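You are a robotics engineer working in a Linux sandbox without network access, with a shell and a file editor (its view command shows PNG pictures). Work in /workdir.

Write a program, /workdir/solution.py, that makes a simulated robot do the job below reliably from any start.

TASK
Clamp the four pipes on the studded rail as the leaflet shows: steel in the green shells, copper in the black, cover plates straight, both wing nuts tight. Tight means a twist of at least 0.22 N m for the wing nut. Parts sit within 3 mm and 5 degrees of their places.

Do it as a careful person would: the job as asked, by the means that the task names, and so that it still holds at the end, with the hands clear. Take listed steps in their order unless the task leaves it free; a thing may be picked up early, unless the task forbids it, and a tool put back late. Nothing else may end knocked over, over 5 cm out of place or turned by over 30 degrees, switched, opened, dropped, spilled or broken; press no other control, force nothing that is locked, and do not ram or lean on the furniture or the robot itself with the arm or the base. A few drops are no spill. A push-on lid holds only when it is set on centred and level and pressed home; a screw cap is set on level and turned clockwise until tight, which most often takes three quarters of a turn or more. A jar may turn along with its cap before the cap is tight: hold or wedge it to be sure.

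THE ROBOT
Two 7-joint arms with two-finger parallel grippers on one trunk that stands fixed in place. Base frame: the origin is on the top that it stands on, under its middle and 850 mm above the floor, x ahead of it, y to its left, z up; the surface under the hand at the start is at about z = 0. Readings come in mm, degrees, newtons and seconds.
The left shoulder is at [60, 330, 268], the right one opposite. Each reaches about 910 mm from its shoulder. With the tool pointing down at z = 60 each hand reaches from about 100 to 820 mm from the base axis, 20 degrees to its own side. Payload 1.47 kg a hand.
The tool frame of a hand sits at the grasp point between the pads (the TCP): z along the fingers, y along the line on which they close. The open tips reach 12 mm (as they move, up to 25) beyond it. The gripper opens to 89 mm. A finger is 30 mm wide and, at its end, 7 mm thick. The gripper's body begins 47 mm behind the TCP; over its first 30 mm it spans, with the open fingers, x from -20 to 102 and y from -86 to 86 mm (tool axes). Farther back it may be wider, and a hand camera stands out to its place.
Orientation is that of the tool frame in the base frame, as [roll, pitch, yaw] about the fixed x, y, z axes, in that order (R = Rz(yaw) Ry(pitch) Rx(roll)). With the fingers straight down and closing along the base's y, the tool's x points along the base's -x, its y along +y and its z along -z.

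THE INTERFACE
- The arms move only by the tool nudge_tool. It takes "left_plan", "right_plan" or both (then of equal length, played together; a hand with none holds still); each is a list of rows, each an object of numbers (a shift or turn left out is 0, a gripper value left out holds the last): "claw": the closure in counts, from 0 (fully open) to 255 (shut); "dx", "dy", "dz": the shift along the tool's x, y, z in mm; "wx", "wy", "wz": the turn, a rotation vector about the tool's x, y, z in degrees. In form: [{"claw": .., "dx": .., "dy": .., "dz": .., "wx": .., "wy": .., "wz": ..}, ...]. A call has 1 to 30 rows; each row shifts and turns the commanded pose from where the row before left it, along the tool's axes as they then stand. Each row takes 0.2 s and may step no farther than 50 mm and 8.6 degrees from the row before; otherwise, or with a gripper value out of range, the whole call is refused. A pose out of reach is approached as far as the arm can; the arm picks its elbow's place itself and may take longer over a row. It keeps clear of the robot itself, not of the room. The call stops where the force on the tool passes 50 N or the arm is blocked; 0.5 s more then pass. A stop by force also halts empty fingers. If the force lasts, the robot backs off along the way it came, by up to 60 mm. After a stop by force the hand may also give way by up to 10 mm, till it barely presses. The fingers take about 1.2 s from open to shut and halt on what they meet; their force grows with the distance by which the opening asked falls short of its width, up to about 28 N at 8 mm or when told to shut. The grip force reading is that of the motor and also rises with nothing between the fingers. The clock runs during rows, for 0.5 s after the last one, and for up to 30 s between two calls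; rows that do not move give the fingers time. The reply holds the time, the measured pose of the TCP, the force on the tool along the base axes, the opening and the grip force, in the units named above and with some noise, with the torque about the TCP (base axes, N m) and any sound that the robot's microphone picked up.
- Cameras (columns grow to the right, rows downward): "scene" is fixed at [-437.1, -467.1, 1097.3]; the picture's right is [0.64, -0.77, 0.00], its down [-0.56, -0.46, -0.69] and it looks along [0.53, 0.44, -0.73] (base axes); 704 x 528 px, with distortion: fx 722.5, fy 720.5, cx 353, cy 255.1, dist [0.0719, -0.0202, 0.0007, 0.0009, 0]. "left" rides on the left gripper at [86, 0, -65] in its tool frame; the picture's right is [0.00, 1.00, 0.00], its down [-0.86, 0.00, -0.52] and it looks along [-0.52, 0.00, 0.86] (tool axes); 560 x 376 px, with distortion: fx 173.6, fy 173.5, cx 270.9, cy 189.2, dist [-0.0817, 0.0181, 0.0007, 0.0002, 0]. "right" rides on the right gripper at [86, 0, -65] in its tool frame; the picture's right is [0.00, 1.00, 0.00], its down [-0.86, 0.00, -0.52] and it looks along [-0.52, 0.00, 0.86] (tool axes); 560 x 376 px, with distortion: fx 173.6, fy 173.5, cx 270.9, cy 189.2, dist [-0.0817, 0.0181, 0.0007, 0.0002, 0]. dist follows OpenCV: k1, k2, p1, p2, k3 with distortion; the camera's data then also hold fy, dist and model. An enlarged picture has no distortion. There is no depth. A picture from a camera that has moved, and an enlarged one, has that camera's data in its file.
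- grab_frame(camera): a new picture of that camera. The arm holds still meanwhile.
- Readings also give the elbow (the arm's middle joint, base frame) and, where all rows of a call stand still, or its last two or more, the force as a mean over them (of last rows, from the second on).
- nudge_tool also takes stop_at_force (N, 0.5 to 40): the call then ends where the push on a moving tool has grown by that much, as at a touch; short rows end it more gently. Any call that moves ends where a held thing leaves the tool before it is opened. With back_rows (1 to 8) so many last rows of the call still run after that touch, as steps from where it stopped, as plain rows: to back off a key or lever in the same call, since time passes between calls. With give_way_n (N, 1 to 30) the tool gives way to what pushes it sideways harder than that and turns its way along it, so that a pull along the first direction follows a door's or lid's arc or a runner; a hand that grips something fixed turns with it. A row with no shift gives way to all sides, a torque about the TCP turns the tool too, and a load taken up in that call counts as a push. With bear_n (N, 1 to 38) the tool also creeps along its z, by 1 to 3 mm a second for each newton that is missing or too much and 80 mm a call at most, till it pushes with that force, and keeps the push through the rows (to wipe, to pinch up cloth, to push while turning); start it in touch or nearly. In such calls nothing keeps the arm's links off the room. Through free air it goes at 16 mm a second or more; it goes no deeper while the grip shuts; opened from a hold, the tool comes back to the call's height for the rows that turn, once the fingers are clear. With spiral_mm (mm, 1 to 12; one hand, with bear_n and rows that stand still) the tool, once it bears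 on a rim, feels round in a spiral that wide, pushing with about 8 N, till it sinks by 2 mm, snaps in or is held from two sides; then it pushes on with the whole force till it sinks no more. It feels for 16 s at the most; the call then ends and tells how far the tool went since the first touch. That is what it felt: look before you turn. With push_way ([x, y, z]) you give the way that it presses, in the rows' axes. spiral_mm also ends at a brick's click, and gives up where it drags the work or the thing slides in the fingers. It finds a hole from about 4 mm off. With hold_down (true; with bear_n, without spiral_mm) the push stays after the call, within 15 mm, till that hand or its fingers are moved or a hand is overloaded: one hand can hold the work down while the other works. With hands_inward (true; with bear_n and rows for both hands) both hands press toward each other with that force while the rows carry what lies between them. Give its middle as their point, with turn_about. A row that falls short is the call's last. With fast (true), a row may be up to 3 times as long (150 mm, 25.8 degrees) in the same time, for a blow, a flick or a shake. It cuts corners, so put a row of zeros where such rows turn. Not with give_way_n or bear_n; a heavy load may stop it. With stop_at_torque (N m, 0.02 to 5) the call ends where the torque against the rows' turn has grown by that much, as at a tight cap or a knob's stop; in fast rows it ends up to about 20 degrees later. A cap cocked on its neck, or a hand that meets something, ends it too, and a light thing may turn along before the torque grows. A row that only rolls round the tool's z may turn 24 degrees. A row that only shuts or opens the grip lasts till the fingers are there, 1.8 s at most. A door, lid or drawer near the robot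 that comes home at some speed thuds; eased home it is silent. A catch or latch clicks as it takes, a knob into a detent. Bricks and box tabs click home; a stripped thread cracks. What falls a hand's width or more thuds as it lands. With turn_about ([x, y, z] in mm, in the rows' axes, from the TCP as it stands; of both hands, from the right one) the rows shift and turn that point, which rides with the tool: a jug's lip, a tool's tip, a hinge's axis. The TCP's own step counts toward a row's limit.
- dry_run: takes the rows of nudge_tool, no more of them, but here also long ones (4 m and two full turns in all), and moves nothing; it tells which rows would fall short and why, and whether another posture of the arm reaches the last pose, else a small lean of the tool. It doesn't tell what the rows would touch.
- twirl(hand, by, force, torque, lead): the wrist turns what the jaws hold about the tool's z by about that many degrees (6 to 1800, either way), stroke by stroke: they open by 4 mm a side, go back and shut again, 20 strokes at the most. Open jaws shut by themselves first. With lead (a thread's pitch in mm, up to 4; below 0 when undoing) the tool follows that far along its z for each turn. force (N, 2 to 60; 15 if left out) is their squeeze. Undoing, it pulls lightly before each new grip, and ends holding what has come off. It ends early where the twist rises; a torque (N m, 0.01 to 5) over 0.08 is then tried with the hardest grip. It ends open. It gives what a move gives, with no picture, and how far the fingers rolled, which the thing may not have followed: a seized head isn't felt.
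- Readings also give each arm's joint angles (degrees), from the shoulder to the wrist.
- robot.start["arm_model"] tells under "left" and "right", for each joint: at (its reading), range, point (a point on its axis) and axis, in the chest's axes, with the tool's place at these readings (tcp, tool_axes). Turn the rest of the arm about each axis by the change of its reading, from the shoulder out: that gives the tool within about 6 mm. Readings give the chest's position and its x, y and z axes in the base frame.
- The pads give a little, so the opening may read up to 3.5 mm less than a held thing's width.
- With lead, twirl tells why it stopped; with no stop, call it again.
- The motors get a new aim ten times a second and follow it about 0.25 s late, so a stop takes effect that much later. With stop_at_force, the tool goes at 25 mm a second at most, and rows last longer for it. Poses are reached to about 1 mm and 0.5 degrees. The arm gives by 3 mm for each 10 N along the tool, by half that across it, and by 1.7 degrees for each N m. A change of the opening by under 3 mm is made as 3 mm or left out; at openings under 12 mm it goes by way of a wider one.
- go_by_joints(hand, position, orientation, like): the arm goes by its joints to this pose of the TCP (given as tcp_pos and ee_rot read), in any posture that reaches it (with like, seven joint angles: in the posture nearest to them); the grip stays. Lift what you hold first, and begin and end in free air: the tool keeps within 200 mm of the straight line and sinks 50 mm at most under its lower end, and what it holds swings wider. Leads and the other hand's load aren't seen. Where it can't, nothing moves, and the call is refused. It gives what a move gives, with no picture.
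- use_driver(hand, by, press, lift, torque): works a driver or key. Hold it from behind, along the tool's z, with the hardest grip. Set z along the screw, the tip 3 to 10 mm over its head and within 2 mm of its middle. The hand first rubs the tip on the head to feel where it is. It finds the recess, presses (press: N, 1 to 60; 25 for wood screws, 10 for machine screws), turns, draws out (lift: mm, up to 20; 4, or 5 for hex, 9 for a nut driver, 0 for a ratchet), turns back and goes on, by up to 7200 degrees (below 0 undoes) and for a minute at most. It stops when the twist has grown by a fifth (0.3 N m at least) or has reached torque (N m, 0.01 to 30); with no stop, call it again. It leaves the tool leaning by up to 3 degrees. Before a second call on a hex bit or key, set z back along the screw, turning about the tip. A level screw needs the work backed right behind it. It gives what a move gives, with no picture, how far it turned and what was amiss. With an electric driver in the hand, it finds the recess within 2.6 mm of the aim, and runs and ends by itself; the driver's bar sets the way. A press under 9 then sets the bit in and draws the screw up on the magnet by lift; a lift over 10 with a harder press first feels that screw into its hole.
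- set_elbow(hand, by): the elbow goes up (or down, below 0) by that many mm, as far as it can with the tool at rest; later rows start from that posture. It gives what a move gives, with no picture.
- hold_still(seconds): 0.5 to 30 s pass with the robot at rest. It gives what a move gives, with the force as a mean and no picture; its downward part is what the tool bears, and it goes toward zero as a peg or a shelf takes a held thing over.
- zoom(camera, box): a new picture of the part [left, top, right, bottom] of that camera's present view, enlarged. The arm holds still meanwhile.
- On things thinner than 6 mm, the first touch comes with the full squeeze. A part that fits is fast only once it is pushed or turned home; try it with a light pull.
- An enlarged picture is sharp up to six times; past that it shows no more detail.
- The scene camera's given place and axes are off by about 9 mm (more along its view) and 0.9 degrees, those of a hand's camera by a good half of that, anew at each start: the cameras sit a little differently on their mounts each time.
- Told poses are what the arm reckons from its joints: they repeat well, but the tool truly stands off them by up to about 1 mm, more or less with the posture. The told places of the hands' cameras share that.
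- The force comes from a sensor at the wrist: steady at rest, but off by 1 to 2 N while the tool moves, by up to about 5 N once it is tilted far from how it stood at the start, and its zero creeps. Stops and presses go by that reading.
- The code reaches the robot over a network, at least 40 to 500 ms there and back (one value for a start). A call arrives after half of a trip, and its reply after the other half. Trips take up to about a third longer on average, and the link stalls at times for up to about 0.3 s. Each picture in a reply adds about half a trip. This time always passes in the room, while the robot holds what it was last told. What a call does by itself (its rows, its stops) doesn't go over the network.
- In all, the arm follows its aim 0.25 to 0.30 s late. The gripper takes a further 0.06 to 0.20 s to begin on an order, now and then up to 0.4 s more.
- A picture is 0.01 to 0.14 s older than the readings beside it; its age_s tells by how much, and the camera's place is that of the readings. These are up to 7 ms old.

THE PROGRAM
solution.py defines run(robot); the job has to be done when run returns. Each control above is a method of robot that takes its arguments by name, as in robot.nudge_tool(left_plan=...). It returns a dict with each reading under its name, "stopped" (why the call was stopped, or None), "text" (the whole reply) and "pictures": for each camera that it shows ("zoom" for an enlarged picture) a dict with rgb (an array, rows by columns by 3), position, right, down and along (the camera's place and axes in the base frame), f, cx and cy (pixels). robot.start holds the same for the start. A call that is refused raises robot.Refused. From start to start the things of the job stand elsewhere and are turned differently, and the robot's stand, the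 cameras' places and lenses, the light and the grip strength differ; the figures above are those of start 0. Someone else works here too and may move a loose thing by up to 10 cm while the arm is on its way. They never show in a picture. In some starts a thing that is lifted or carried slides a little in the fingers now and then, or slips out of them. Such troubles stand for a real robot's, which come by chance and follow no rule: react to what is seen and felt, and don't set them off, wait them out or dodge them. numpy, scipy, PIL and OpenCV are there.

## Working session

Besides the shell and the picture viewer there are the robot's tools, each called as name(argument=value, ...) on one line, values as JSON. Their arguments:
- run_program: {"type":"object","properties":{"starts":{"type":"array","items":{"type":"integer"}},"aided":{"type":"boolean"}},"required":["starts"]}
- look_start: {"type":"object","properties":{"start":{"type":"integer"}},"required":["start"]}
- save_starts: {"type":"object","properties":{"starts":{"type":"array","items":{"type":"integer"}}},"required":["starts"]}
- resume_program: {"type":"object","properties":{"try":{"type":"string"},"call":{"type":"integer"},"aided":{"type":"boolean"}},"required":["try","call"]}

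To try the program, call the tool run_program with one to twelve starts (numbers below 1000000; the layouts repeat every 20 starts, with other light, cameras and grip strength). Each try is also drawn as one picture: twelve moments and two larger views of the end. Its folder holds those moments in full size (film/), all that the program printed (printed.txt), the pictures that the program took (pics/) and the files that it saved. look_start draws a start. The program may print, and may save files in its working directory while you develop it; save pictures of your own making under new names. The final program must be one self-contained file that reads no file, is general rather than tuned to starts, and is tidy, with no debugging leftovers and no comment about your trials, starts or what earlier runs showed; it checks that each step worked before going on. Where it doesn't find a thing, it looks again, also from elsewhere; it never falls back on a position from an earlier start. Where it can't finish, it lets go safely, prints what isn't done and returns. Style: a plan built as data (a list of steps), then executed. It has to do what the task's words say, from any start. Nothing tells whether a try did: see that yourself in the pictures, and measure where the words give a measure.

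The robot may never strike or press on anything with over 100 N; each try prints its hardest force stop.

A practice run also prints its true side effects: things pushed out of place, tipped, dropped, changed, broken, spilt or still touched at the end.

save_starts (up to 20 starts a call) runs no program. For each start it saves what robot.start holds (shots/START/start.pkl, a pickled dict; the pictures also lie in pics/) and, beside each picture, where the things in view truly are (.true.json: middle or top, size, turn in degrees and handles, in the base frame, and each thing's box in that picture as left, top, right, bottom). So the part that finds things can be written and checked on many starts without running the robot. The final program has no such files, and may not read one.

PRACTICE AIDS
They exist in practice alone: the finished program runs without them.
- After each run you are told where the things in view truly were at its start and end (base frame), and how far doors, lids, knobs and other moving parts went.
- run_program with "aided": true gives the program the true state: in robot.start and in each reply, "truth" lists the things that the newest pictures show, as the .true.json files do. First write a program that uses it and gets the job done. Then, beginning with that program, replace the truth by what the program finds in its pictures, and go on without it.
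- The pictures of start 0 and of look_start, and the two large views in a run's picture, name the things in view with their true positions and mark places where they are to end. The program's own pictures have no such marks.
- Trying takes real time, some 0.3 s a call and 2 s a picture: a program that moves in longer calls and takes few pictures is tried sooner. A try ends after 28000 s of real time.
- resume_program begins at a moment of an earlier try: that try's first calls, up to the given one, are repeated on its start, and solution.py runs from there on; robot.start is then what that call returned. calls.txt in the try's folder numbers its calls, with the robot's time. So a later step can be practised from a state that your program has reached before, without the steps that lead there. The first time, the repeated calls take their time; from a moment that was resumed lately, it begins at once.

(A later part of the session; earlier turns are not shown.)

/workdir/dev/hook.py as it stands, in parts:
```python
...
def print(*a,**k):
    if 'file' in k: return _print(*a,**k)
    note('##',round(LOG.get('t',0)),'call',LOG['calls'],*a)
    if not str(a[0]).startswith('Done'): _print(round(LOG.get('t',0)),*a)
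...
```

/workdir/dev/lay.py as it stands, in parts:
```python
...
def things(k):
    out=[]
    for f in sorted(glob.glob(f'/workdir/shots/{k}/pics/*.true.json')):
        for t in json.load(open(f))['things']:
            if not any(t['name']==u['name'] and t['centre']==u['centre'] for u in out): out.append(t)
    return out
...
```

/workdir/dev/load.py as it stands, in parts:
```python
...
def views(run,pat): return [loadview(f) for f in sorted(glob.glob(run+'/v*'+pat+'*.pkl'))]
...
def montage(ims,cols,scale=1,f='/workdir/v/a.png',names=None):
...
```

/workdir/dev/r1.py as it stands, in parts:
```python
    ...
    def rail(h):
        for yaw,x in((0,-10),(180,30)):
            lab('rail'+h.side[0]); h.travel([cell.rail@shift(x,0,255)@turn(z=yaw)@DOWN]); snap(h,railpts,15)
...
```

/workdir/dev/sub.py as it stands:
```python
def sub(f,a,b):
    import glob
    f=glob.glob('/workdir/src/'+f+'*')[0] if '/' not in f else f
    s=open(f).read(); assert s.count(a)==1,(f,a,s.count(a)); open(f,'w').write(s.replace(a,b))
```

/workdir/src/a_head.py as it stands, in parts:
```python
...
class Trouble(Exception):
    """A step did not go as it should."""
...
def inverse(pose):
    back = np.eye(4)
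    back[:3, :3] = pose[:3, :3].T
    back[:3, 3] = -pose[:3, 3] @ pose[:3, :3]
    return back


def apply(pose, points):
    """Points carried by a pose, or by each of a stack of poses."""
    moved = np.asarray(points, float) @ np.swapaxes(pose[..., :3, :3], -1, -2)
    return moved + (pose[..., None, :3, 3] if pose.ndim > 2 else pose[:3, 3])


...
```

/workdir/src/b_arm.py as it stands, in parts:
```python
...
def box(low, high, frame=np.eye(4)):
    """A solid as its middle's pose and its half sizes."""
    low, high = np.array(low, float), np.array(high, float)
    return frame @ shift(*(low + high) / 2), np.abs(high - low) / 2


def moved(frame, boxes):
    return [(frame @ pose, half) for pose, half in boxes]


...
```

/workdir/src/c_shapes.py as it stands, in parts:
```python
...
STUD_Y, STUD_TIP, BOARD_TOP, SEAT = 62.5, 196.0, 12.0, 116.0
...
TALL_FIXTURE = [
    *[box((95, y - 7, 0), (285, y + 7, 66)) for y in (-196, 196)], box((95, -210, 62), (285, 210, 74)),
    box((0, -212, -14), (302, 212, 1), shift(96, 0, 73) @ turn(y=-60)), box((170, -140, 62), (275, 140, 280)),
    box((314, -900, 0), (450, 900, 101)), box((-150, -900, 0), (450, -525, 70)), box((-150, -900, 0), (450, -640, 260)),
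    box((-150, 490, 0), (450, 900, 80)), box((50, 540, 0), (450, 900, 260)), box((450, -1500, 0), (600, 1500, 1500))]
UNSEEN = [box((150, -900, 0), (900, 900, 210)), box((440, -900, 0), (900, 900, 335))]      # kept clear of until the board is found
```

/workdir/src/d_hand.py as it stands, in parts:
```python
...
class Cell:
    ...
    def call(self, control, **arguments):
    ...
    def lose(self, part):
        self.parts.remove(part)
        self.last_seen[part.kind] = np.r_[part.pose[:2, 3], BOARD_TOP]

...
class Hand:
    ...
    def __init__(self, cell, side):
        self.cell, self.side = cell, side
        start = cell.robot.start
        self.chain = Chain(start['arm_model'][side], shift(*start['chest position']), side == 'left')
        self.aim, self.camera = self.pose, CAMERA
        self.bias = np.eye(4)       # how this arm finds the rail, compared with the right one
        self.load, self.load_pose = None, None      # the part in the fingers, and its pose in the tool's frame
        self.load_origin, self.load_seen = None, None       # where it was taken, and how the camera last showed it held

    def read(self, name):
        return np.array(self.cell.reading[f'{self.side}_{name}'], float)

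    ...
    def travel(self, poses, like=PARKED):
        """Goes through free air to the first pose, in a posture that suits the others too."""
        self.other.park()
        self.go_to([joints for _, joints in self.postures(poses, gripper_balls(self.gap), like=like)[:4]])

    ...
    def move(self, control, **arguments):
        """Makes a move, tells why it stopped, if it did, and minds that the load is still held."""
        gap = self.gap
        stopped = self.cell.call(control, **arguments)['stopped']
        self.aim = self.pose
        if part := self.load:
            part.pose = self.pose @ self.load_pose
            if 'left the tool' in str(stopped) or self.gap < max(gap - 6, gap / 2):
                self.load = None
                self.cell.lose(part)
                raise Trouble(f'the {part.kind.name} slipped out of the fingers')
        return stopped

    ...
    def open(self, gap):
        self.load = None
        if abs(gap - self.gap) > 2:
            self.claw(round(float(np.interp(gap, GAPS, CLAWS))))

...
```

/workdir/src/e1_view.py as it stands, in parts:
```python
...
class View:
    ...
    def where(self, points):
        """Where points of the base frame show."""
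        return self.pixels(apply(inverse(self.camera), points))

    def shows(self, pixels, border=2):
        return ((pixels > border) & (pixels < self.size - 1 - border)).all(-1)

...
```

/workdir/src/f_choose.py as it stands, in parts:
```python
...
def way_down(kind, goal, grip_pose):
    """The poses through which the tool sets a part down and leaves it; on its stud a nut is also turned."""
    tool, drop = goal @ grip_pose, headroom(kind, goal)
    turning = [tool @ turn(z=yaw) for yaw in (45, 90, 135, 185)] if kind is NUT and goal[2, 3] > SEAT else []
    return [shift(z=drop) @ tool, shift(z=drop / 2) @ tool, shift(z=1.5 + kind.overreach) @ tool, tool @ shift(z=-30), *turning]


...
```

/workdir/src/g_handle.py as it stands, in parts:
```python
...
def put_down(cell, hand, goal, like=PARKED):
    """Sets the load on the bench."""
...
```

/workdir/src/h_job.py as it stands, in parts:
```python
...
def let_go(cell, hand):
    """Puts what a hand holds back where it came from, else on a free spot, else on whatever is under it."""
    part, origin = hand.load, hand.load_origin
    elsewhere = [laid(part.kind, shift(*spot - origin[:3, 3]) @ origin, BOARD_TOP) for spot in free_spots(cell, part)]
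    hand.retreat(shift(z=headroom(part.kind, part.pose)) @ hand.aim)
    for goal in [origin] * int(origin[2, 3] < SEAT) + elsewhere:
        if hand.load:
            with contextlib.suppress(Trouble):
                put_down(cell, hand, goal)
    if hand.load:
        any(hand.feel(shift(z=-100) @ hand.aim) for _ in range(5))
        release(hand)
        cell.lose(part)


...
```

```bash
cd /workdir; grep -n -B8 -A4 "left the tool" runs/040_start149/moves.txt | cut -c1-260 | tail -45; grep -h "left the tool" runs/0[34]*/moves.txt | awk -F']' '{print $3}' | awk '{print $1}' | sort -n | tr '\n' ' '
```

```text
24-52 85 l go_by [ 16. -45. -23. 145. -16.  78.   3.] [326.5 397.7 263. ] 88.8 [ 0.7 -0.1  0. ] 0.0 
25-58 91 l nudge [ 16. -45. -23. 145. -17.  78.   3.] [326.7 397.6 262.5] 45.5 [ 0.5 -0.3  0.3] 0.0 
26-59 93 l go_by [ 42. -19.  -4. 132. -18.  69. -32.] [392.  149.  262.2] 45.5 [ 0.9 -0.3 -0.8] 0.01 
27-60 96 l go_by [ 63.   7.  19. 118. -20.  61. -67.] [ 179.6 -131.4  179.6] 45.5 [ 0.7 -0.6 -0.4] 0.02 
28-61 98 l go_by [ 63.  13.  19. 122. -25.  51. -62.] [ 178.3 -132.6  110.7] 45.5 [ 0.7 -0.1  0. ] 0.02 
29-63 101 l nudge stop_a [ 66.  17.  14. 123. -27.  46. -61.] [ 187.3 -129.5   76.3] 45.5 [ 0.3 -0.5  0.2] 0.02 
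30-64 103 l nudge stop_a [ 66.  20.  13. 124. -30.  42. -59.] [ 193.7 -127.4   47. ] 45.5 [ 0.1 -0.6  0.3] 0.03 
31-65 105 l nudge [ 66.  20.  13. 124. -30.  42. -59.] [ 193.8 -127.2   46.8] 29.9 [ 0.3 -0.5  0.6] 0.03 
32:67 107 l nudge [ 65.  15.  15. 123. -26.  48. -63.] [ 193.3 -127.5   92. ] 0.0 [ 0.4 -0.3  0. ] 0.01 stopped in row 3 (left hand): the held thing left the tool; the commanded pose is now the measured one
33-68 108 l go_by [ 52.  -3.   3. 112. -25.  69. -44.] [400.  -10.6 294.4] 0.0 [0.9 0.  0. ] 0.02 
34-69 111 l go_by [ 52. -34. -49.  98. -25. 104.  -2.] [403.  475.6 434.5] 0.0 [ 0.4 -0.4  0.1] 0.0 
35-70 113 r go_by [ 55. -51.   2. 154.   2.  77.  55.] [ 186.8 -133.9  246. ] 88.8 [-0.1  0.1  0.2] 0.01 
36-73 119 l nudge [ 52. -34. -49.  98. -25. 104.  -2.] [402.9 476.9 434.2] 46.0 [ 0.4 -0.4  0. ] 0.0 
--
212-289 533 r nudge [ 43.  -8.  15. 124.   2.  63. -33.] [285.3  38.1 233.7] 46.0 [0.2 0.2 0.4] 0.0 
213-290 535 r go_by [ 26. -14.   3. 118.   1.  75.  -1.] [ 418.4 -129.3  305.6] 46.0 [0.1 0.2 0.4] 0.01 
214-291 536 r go_by [ 21. -16.  -5. 127.  -1.  69.  16.] [ 438.4 -229.7  266.1] 46.0 [-0.3 -0.2  0.4] 0.0 
215-292 539 r go_by [ 20.  -3.  -5. 143.  -1.  41.  15.] [ 439.3 -230.2  107. ] 46.0 [0.2 0.1 0.3] 0.0 
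216-294 542 r nudge stop_a [ 20.   2.  -5. 144.   0.  34.  15.] [ 439.2 -229.5   71. ] 46.0 [0.1 0.3 0.3] 0.01 
217-295 544 r nudge stop_a [ 20.   7.  -5. 145.   1.  28.  14.] [ 439.4 -230.5   41.2] 46.0 [0.1 0.1 0.4] 0.01 
218-296 546 r nudge [ 20.   7.  -5. 145.   1.  28.  14.] [ 439.3 -230.6   41. ] 29.9 [ 0.1 -0.2  0.7] 0.0 
219-298 547 r nudge [ 20.  -1.  -5. 144.  -0.  37.  15.] [ 438.9 -230.5   86.4] 29.9 [ 0.3  0.2 -0.4] 0.01 
220:299 549 r go_by [ 19. -10.  -3. 127.  -1.  61.  16.] [ 472.4 -218.2  234. ] 0.0 [0.7 0.1 5.8] -0.02 stopped (right hand): the held thing left the tool; the commanded pose is now the measured one
221-300 551 r go_by [ 18. -12.  -4. 126.  -1.  65.  15.] [ 460.6 -226.8  246.5] 0.0 [0.2 0.2 0.4] 0.0 
222-304 555 r nudge [ 18. -12.  -4. 126.  -1.  65.  15.] [ 460.5 -226.6  246.2] 82.3 [0.3 0.1 0.6] -0.01 
223-305 558 r go_by [ 14.  -3.   6. 144.   0.  38. 117.] [ 425.5 -196.    97.6] 82.3 [0.2 0.4 0.3] -0.01 
224-307 561 r nudge stop_a [ 14.   3.   6. 145.  -1.  32. 118.] [ 426.3 -196.    62.4] 82.1 [0.  0.3 0.5] 0.0 
--
289-383 685 r nudge [ -53.  -37.   88.  143. -130.  -51.  -47.] [ 220.7 -107.6   81.7] 57.3 [0.  0.2 0.6] 0.0 
290-384 688 r go_by [ -79.  -36.   94.  133. -134.  -55. -123.] [ 319.7 -155.5  101.6] 57.3 [0.1 0.2 0.5] 0.01 
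291-386 692 r nudge stop_a [ -85.  -37.  101.  134. -130.  -50. -127.] [ 320.4 -155.6   66.2] 57.3 [0.1 0.3 0.6] 0.0 
292-387 694 r nudge stop_a [ -90.  -38.  108.  136. -125.  -46. -131.] [ 320.4 -155.7   36.4] 57.3 [0.  0.3 0.5] 0.01 
293-388 696 r nudge [ -90.  -38.  107.  136. -125.  -46. -131.] [ 320.5 -155.4   36.7] 40.5 [0.7 0.1 1.2] 0.01 
294-390 697 r nudge [ -82.  -36.   98.  134. -132.  -52. -125.] [ 320.4 -155.1   81.6] 40.5 [0.2 0.4 0.4] 0.01 
295-391 700 r go_by [-114.  -40.   93.  104. -141.  -80. -120.] [ 426.6 -274.1  228.9] 40.5 [-0.3 -0.1  0.4] 0.0 
296-392 700 r go_by [-114.  -40.   93.  104. -141.  -80. -120.] [ 426.6 -274.1  228.9] 40.5 [-0.3 -0.1  0.4] 0.0 
297:393 702 r go_by [-110.  -36.   92.  106. -132.  -69. -120.] [ 481.9 -237.   234.8] 15.6 [ 0.1 -0.1  0.3] 0.0 stopped (right hand): the held thing left the tool; the commanded pose is now the measured one
298:394 702 r go_by [-110.  -36.   92.  106. -132.  -69. -120.] [ 481.9 -237.   234.8] 15.6 [ 0.1 -0.1  0.3] 0.0 stopped (right hand): the held thing left the tool; the commanded pose is now the measured one
299-395 704 r go_by [-88. -28.  77. 110. -99. -35. -66.] [ 621.7 -165.   373.6] 15.6 [-0.1  0.2  1. ] 0.01 
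300-396 704 r go_by [-88. -28.  77. 110. -99. -35. -66.] [ 621.7 -165.   373.6] 15.6 [-0.1  0.2  1. ] 0.01 
301-397 706 r go_by [-77. -26.  69. 114. -79. -20. -42.] [ 654.6 -187.1  450.5] 15.6 [0.  0.4 1.1] 0.03 
302-398 706 r go_by [-77. -26.  69. 114. -79. -20. -42.] [ 654.6 -187.1  450.5] 15.6 [0.  0.4 1.1] 0.03 
0.0 0.0 0.0 0.0 0.0 0.0 0.0 0.0 0.0 0.0 0.0 0.0 0.0 0.0 0.0 7.6 8.7 9.7 13.7 15.6 15.6 23.6 28.8 
```

```bash
cd /workdir; for f in runs/0[34]*/moves.txt; do awk -v f=$f '{split($0,a,"]"); split(a[3],g," "); if(p>0){print "    ",$1,$2,$3,$4,g[1]; p--} if($0~/left the tool/ && g[1]>0){print f,$1,$2,$3,$4,"gap",g[1],"prev",prev; p=3} prev=g[1]}' $f; done; sed -n 190,196p runs/040_start154/log.txt | cut -c1-250; grep -n "^35[0-9] " runs/040_start154/moves.txt | cut -c1-250
```

```text
runs/032_start121/moves.txt 372 637 r go_by gap 13.7 prev 40.5
     373 639 r go_by 0.0
     376 644 r nudge 56.8
     377 646 r go_by 56.8
runs/032_start124/moves.txt 294 562 l go_by gap 23.6 prev 68.0
     295 564 l go_by 0.0
     296 566 l go_by 0.0
     297 567 l go_by 0.0
runs/032_start125/moves.txt 338 647 r nudge gap 28.8 prev 40.3
     339 649 r nudge 2.5
     340 649 r go_by 2.5
     341 649 r go_by 2.5
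runs/032_start127/moves.txt 472 808 r nudge gap 8.7 prev 40.5
     473 809 r go_by 0.0
     474 812 r go_by 0.0
     475 814 r go_by 0.0
runs/039_start136/moves.txt 500 922 r nudge gap 9.7 prev 82.5
     501 924 r nudge 82.5
     502 926 r nudge 82.5
     503 928 r nudge 45.6
runs/039_start136/moves.txt 523 968 r nudge gap 7.6 prev 82.5
     524 970 r nudge 82.5
     525 971 r nudge 82.5
     526 976 r go_by 82.5
runs/040_start149/moves.txt 393 702 r go_by gap 15.6 prev 40.5
     394 702 r go_by 15.6
runs/040_start149/moves.txt 394 702 r go_by gap 15.6 prev 15.6
     395 704 r go_by 15.6
     396 704 r go_by 15.6
     397 706 r go_by 15.6
 take 344 wing nut [ 247.3 -312.2   20. ] right stage w 40.8 o 57 at [ 0.   3.7 -7. ] lean 45 -> 19 goal [ -43.1 -385.2   24.9] tip 26
  identify ['v090_remeasure-r-wing'] [ 247. -312.   20.] -> [ 247.5 -313.1   20. ] yaw -13.9 up [-0.  1.  0.] q 0.41 err [ 0.2 -0.4  0. ] (yaw -14.0 tilt 90)
  gap 40.0 force [-1.  -1.2  3.4] [-0.4  0.   0.7 -0.  -0.3 -0. ]
  in hand 91 [-0.2 -6.7  0.5] [ 0.5  0.  -0.6] gap 40.0 err [-0.4 -0.5 -1. ] (yaw -15.0 tilt 90)
## 687 call 352 wing nut tight on the left stud: the wing nut slipped out of the fingers
  identify ['v093_examine-r-wing'] [  98. -410.   20.] -> [  97.4 -421.4   22.5] yaw 156.8 up [-0.  0.  1.] q 0.09 err [  49.1 -167.7    2.5] (yaw 144.0 tilt 90)
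  identify ['v094_examine-r-wing'] [ 176. -331.   20.] -> [ 163.9 -331.6   29. ] yaw 14.3 up [0. 1. 0.] q 0.03 err [115.6 -77.8   9. ] (yaw 144.0 tilt 90)
260:350 685 r nudge [  41.   20.  -20.  134.   98.   41. -140.] [480.3 -73.3  41.3] 40.0 [-1.  -1.2  3.4] 0.11 
261:352 687 r nudge [  42.   12.  -20.  136.   90.   39. -132.] [479.5 -72.7  85.1] 15.6 [ 0.2 -0.3 -1.1] 0.04 
262:353 691 r go_by [ 34.   4.  -2. 109.   0.  67.   2.] [478.2 -68.5 249.4] 15.6 [ 0.5  0.3 -0.6] 0.0 
263:358 698 r go_by [ 32.   6.  -6. 110.   1.  64.  85.] [ 507.4 -111.8  227. ] 15.6 [ 0.5  0.3 -0.6] 0.01 
```

```bash
cd /workdir; cat dev/lay.py dev/truth.py; python3 - <<'E'
exec(open('dev/load.py').read())
import collections
c=collections.Counter()
for k in range(20):
    for t in lay.things(k): c[t['name']]+=1
print(c)
E
```

```text
import json,glob,numpy as np
def things(k):
    out=[]
    for f in sorted(glob.glob(f'/workdir/shots/{k}/pics/*.true.json')):
        for t in json.load(open(f))['things']:
            if not any(t['name']==u['name'] and t['centre']==u['centre'] for u in out): out.append(t)
    return out
def rail(ts):
    p=max([t['centre'] for t in ts if t['name']=='cover plate'],key=lambda c:c[1]); return np.array([p[0]-155,p[1]+265,0])
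if __name__=='__main__':
  for k in range(20):
    ts=things(k); r=rail(ts)
    print(k,len(ts),r[:2],' '.join('%s(%d,%d,%d|%d,%d|%d..%d)'%(t['name'][0],*(np.array(t['centre'])-r),t['yaw'],t['tilt'],*t['foot_top_z']) for t in ts if t['name'][0] in 'gbw' and t['tilt']!=180))
KINDS={'green clamp shell':GREEN,'black clamp shell':BLACK,'steel pipe':STEEL,'copper pipe':COPPER,'cover plate':PLATE,'wing nut':NUT}
def truth_rail(ts):
    p=max([t['centre'] for t in ts if t['name']=='cover plate'],key=lambda c:c[1]); return shift(p[0]-155,p[1]+265,0)
def truth_part(t,rail,sign=1):
    k=KINDS[t['name']]; c=np.array(t['centre'],float); rel=c-rail[:3,3]
    if k in (GREEN,BLACK,PLATE):
        R=turn(z=t['yaw']+90)
        if t['tilt']>170: R=R@turn(x=180)
        elif t['tilt']>2:
            R=(turn(y=-t['tilt']) if rel[0]<-90 else turn(x=t['tilt']))@R
        if t['tilt'] in (0,180): c[2]=t['foot_top_z'][0]+k.shape.half[2]
    elif k is NUT:
        roll=np.degrees(np.arcsin((np.ptp(t['foot_top_z'])-16)/41))*1.07 if t['tilt']>45 else 0
        R=turn(z=t['yaw'])@turn(y=roll*(1 if np.sin(np.radians(t['yaw']))<0 else -1))@turn(x=sign*t['tilt'])
    else: R=turn(z=t['yaw']); c[2]=20+k.shape.half[2]
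    return Part(k,shift(*c)@R)
Counter({'green clamp shell': 80, 'black clamp shell': 80, 'steel pipe': 40, 'copper pipe': 40, 'cover plate': 40, 'wing nut': 40})
```

```bash
cd /workdir; ls shots | head -30; ls shots/0 shots/0/*; ls runs/040_start142 | head -20; ls runs/040_start142/film
```

```text
0
1
10
11
12
13
14
15
16
17
18
19
2
3
4
5
6
7
8
9
shots/0/start.pkl

shots/0:
pics
start.pkl

shots/0/pics:
000_left.json
000_left.png
000_left.true.json
000_right.json
000_right.png
000_right.true.json
000_scene.json
000_scene.png
000_scene.true.json
calls.txt
film
film.png
log.txt
moves.txt
pics
printed.txt
s057_choose.pkl
s066_choose.pkl
s084_choose.pkl
s105_choose.pkl
s122_choose.pkl
s138_choose.pkl
s157_choose.pkl
s176_choose.pkl
s187_choose.pkl
s189_choose.pkl
s213_choose.pkl
s225_choose.pkl
s238_choose.pkl
00_0s.png
01_29s.png
02_65s.png
03_92s.png
04_135s.png
05_189s.png
06_264s.png
07_332s.png
08_521s.png
09_645s.png
10_843s.png
11_920s.png
```

```bash
cd /workdir; cat > dev/rect.py <<'E'
exec(open('/workdir/dev/load.py').read())
def rect(k,cam,xr,yr,z=0,s=1.0):
    S=pickle.load(open(f'/workdir/shots/{k}/start.pkl','rb')); p=S['pictures'][cam]; r=lay.rail(lay.things(k))
    xs,ys=np.meshgrid(np.arange(xr[1],xr[0],-1/s),np.arange(yr[1],yr[0],-1/s),indexing='ij')
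    P=np.dstack([xs,ys,0*xs+z])+r-np.array(p['position']); L=P@np.array([p['right'],p['down'],p['along']]).T
    K=np.array([[p['f'],0,p['cx']],[0,p['fy'],p['cy']],[0,0,1]])
    px=cv2.projectPoints(L.reshape(-1,3),np.zeros(3),np.zeros(3),K,np.array(p['dist'],float))[0].reshape(*xs.shape,2)
    im=cv2.remap(np.array(p['rgb']),px.astype(np.float32),None,cv2.INTER_CUBIC)
    for x in range(-300,600,100):
        if xr[0]<x<xr[1]: im[int((xr[1]-x)*s),::4]=(0,0,255)
    for y in range(-900,1000,100):
        if yr[0]<y<yr[1]: im[::4,int((yr[1]-y)*s)]=(0,0,255)
    return im
if __name__=='__main__':
    montage([rect(k,'left',(-250,450),(380,900),0,.55) for k in range(20)],7,names=[str(k) for k in range(20)])
E
python3 dev/rect.py
```

```text
(no output)
```

View /workdir/v/a.png

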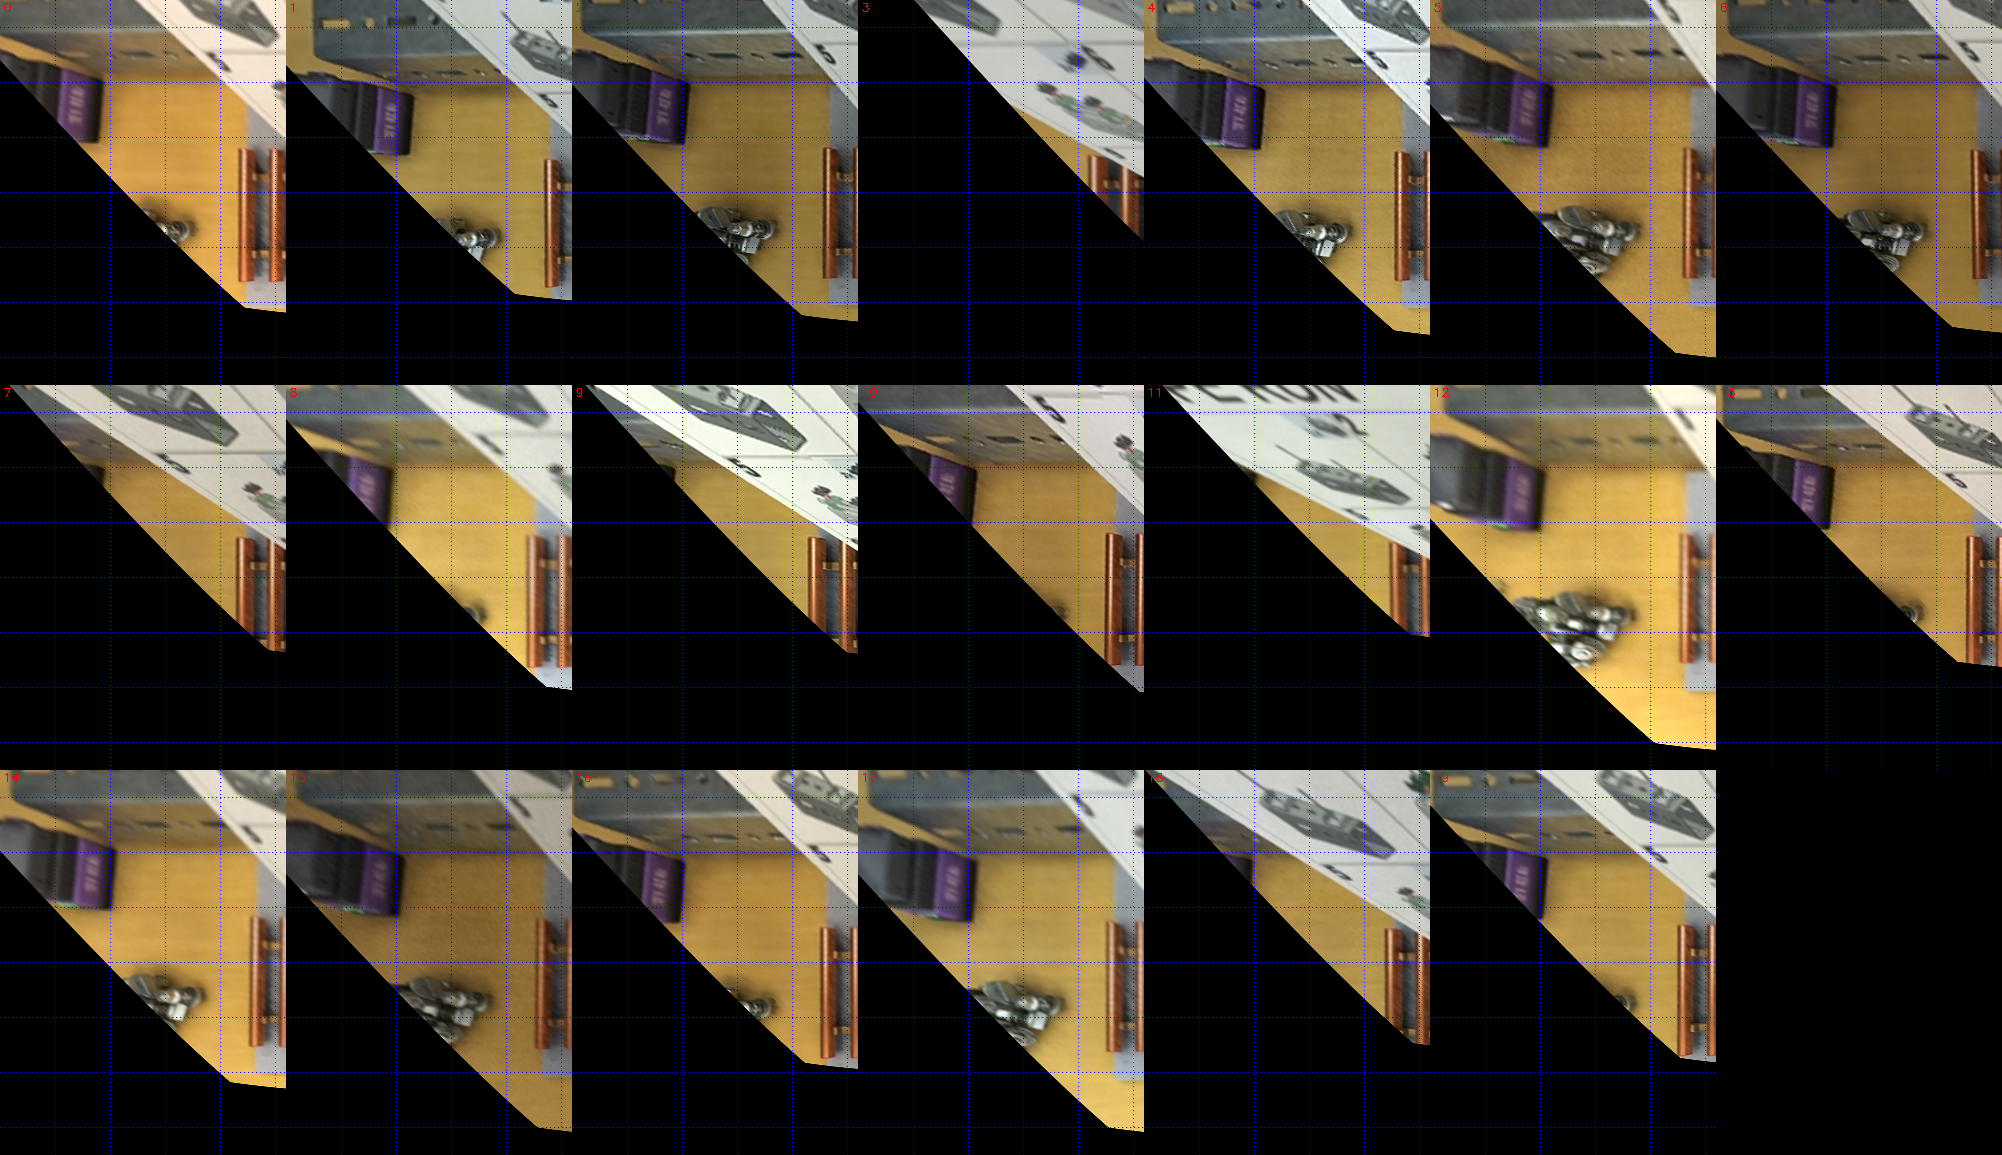

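```bash
cd /workdir; python3 - <<'E'
exec(open('dev/rect.py').read().split("if __name__")[0])
ims=[rect(k,'scene',(-300,500),(-1000,-350),0,.6) for k in (0,5,12,15)]+[rect(k,'right',(-300,500),(-1000,-350),0,.6) for k in (0,5,12,15)]+[rect(k,'scene',(-300,500),(350,1000),0,.6) for k in (0,5,12,15)]
montage(ims,4)
E
```

```text
(no output)
```

View /workdir/v/a.png

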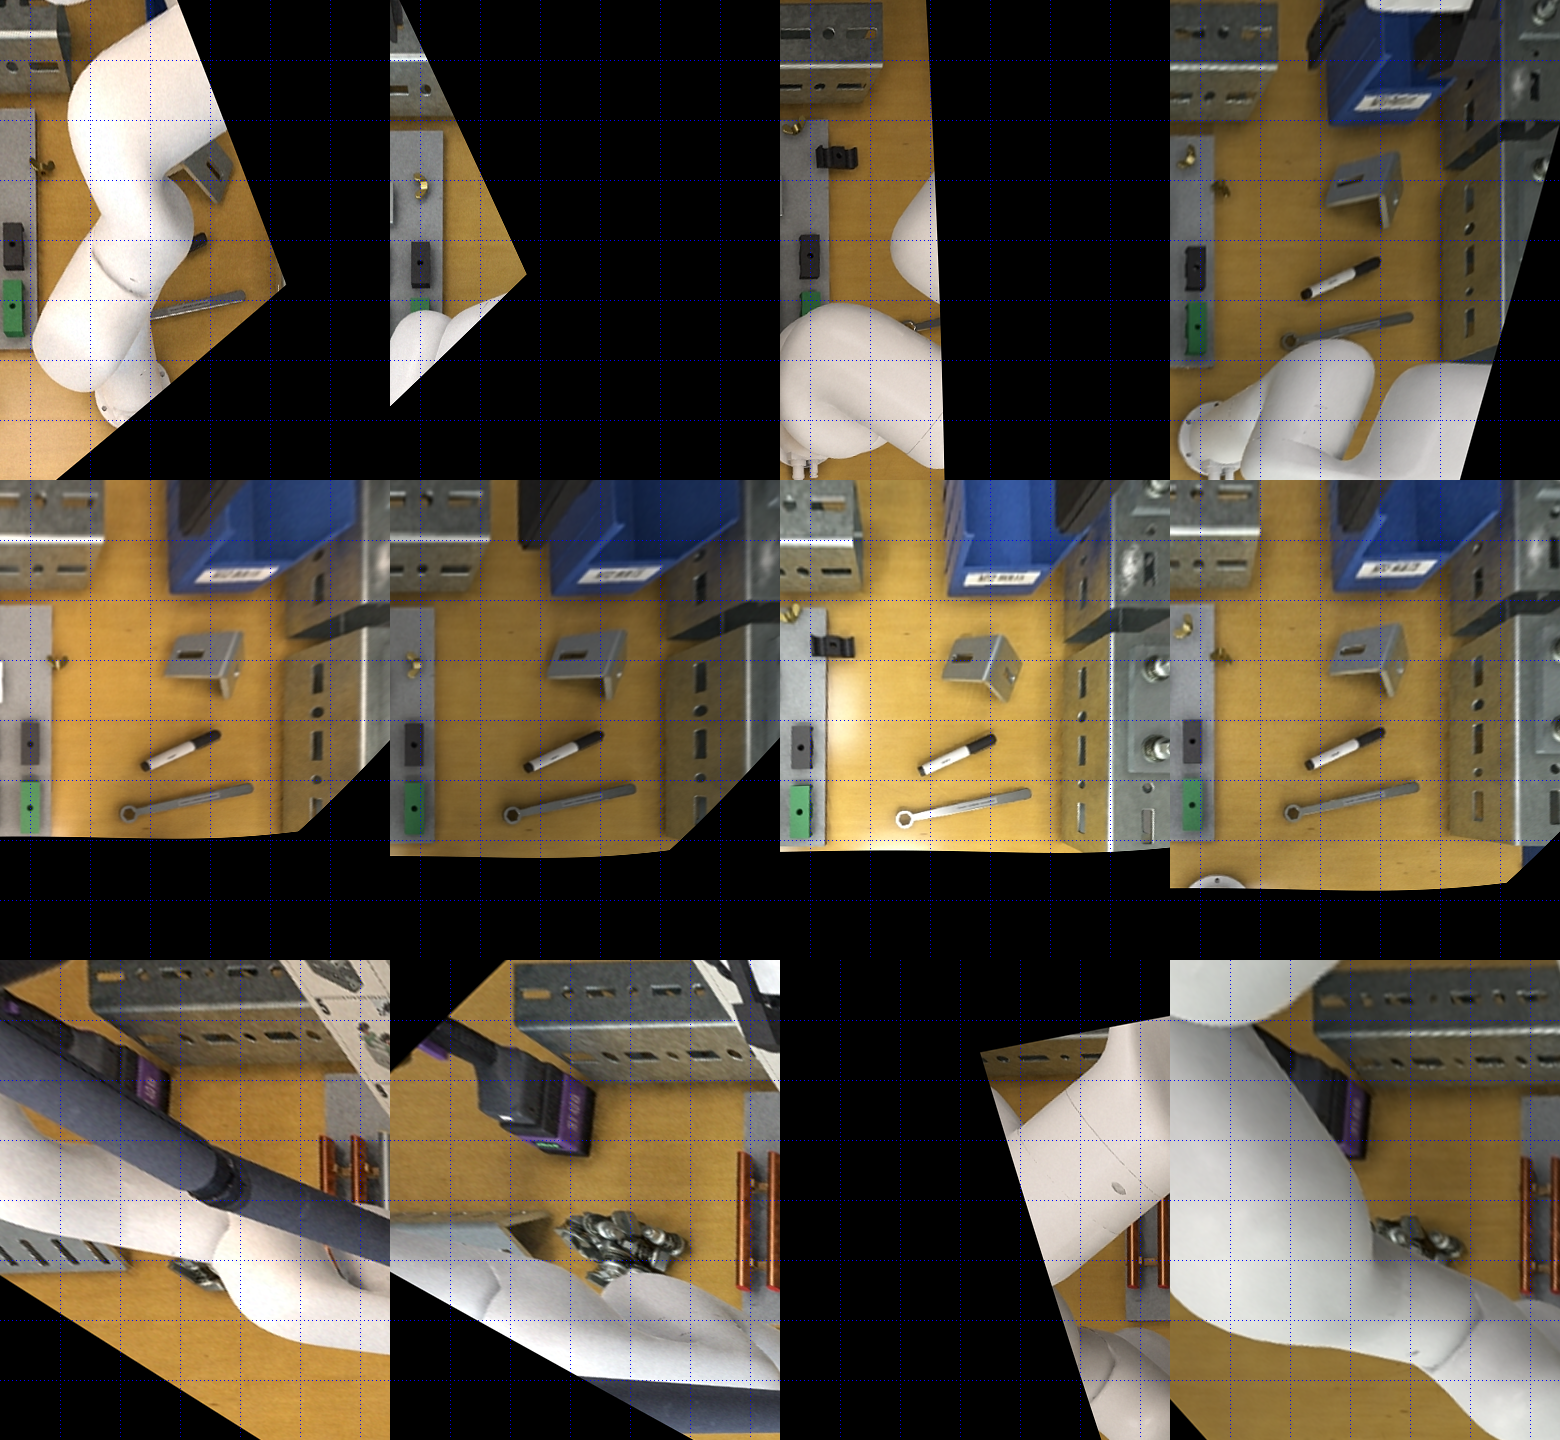

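```bash
cd /workdir; python3 - <<'E'
exec(open('dev/sub.py').read())
sub('c_',"""    box((314, -900, 0), (450, 900, 101)), box((-150, -900, 0), (450, -525, 70)), box((-150, -900, 0), (450, -640, 260)),
    box((-150, 490, 0), (450, 900, 80)), box((50, 540, 0), (450, 900, 260)), box((450, -1500, 0), (600, 1500, 1500))]""",
"""    box((314, -900, 0), (450, 900, 101)), box((450, -1500, 0), (600, 1500, 1500)),
    box((-80, -900, 0), (90, -530, 25)), box((-150, -900, 0), (450, -605, 80)), box((-150, -900, 0), (450, -640, 260)),
    box((3, 521, 0), (52, 900, 35)), box((-150, 550, 0), (85, 900, 65)), box((85, 640, 0), (450, 900, 260))]""")
sub('d_',"""                self.load = None
                self.cell.lose(part)
                raise Trouble(f'the {part.kind.name} slipped out of the fingers')
""","""                self.cell.call('hold_still', seconds=1.5)
                self.load_seen = None
                if self.gap > 1.5:
                    raise Trouble(f'the {part.kind.name} has turned in the fingers')
                self.load = None
                self.cell.lose(part)
                raise Trouble(f'the {part.kind.name} slipped out of the fingers')
""")
sub('d_',"# where it was taken, and how the camera last showed it held","# where it was taken, and how it last showed; None once it has turned")
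sub('h_',"""    for goal in [origin] * int(origin[2, 3] < SEAT) + elsewhere:
        if hand.load:
            with contextlib.suppress(Trouble):
                put_down(cell, hand, goal)
""","""    for goal in [origin] * int(origin[2, 3] < SEAT and hand.load_seen is not None) + elsewhere:
        with contextlib.suppress(Trouble):
            if hand.load_seen is not None:
                put_down(cell, hand, goal)
            else:
                hand.travel(way_down(part.kind, goal, inverse(hand.load_pose)))
                break
        if not hand.load:
            return
""")
E
grep -n "def let_go" -A22 src/h_job.py
python3 - <<'E'
exec(open('/workdir/dev/load.py').read())
import itertools
def drawboxes(v,boxes,im):
    for P,h in boxes:
        c=np.array(list(itertools.product((-1,1),repeat=3)))*h
        for i in range(8):
            for j in range(i):
                if (np.sign(c[i])!=np.sign(c[j])).sum()==1:
                    pts=apply(P,np.linspace(c[i],c[j],120)); l=apply(inverse(v.camera),pts); px=v.where(pts)[l[:,2]>20]
                    for p in px:
                        if 0<=p[0]<im.shape[1] and 0<=p[1]<im.shape[0]: cv2.circle(im,(int(p[0]),int(p[1])),1,(255,0,255),-1)
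    return im
vs=[v for v in views('runs/040_start142','survey') if v.shows(v.where(apply(v.cell.board,(20,560,20))),40)]
print([v.name for v in vs])
montage([drawboxes(v,moved(v.cell.board,TALL_FIXTURE[-3:]),v.rgb.copy()) for v in vs[:9]],3,1)
E
```

```text
35:def let_go(cell, hand):
36-    """Puts what a hand holds back where it came from, else on a free spot, else on whatever is under it."""
37-    part, origin = hand.load, hand.load_origin
38-    elsewhere = [laid(part.kind, shift(*spot - origin[:3, 3]) @ origin, BOARD_TOP) for spot in free_spots(cell, part)]
39-    hand.retreat(shift(z=headroom(part.kind, part.pose)) @ hand.aim)
40-    for goal in [origin] * int(origin[2, 3] < SEAT and hand.load_seen is not None) + elsewhere:
41-        with contextlib.suppress(Trouble):
42-            if hand.load_seen is not None:
43-                put_down(cell, hand, goal)
44-            else:
45-                hand.travel(way_down(part.kind, goal, inverse(hand.load_pose)))
46-                break
47-        if not hand.load:
48-            return
49-    if hand.load:
50-        any(hand.feel(shift(z=-100) @ hand.aim) for _ in range(5))
51-        release(hand)
52-        cell.lose(part)
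53-
54-
55-def recover(cell):
56-    """Empties the hands and brings them into the clear."""
57-    for hand in cell.hands:
['v030_survey-l', 'v077_survey-l', 'v093_survey-l', 'v099_survey-l', 'v110_survey-l', 'v113_survey-l', 'v116_survey-l', 'v129_survey-l', 'v132_survey-l', 'v149_survey-l', 'v152_survey-l', 'v156_survey-l', 'v166_survey-l', 'v169_survey-l', 'v186_survey-l', 'v189_survey-l', 'v193_survey-l', 'v203_survey-l', 'v206_survey-l']
```

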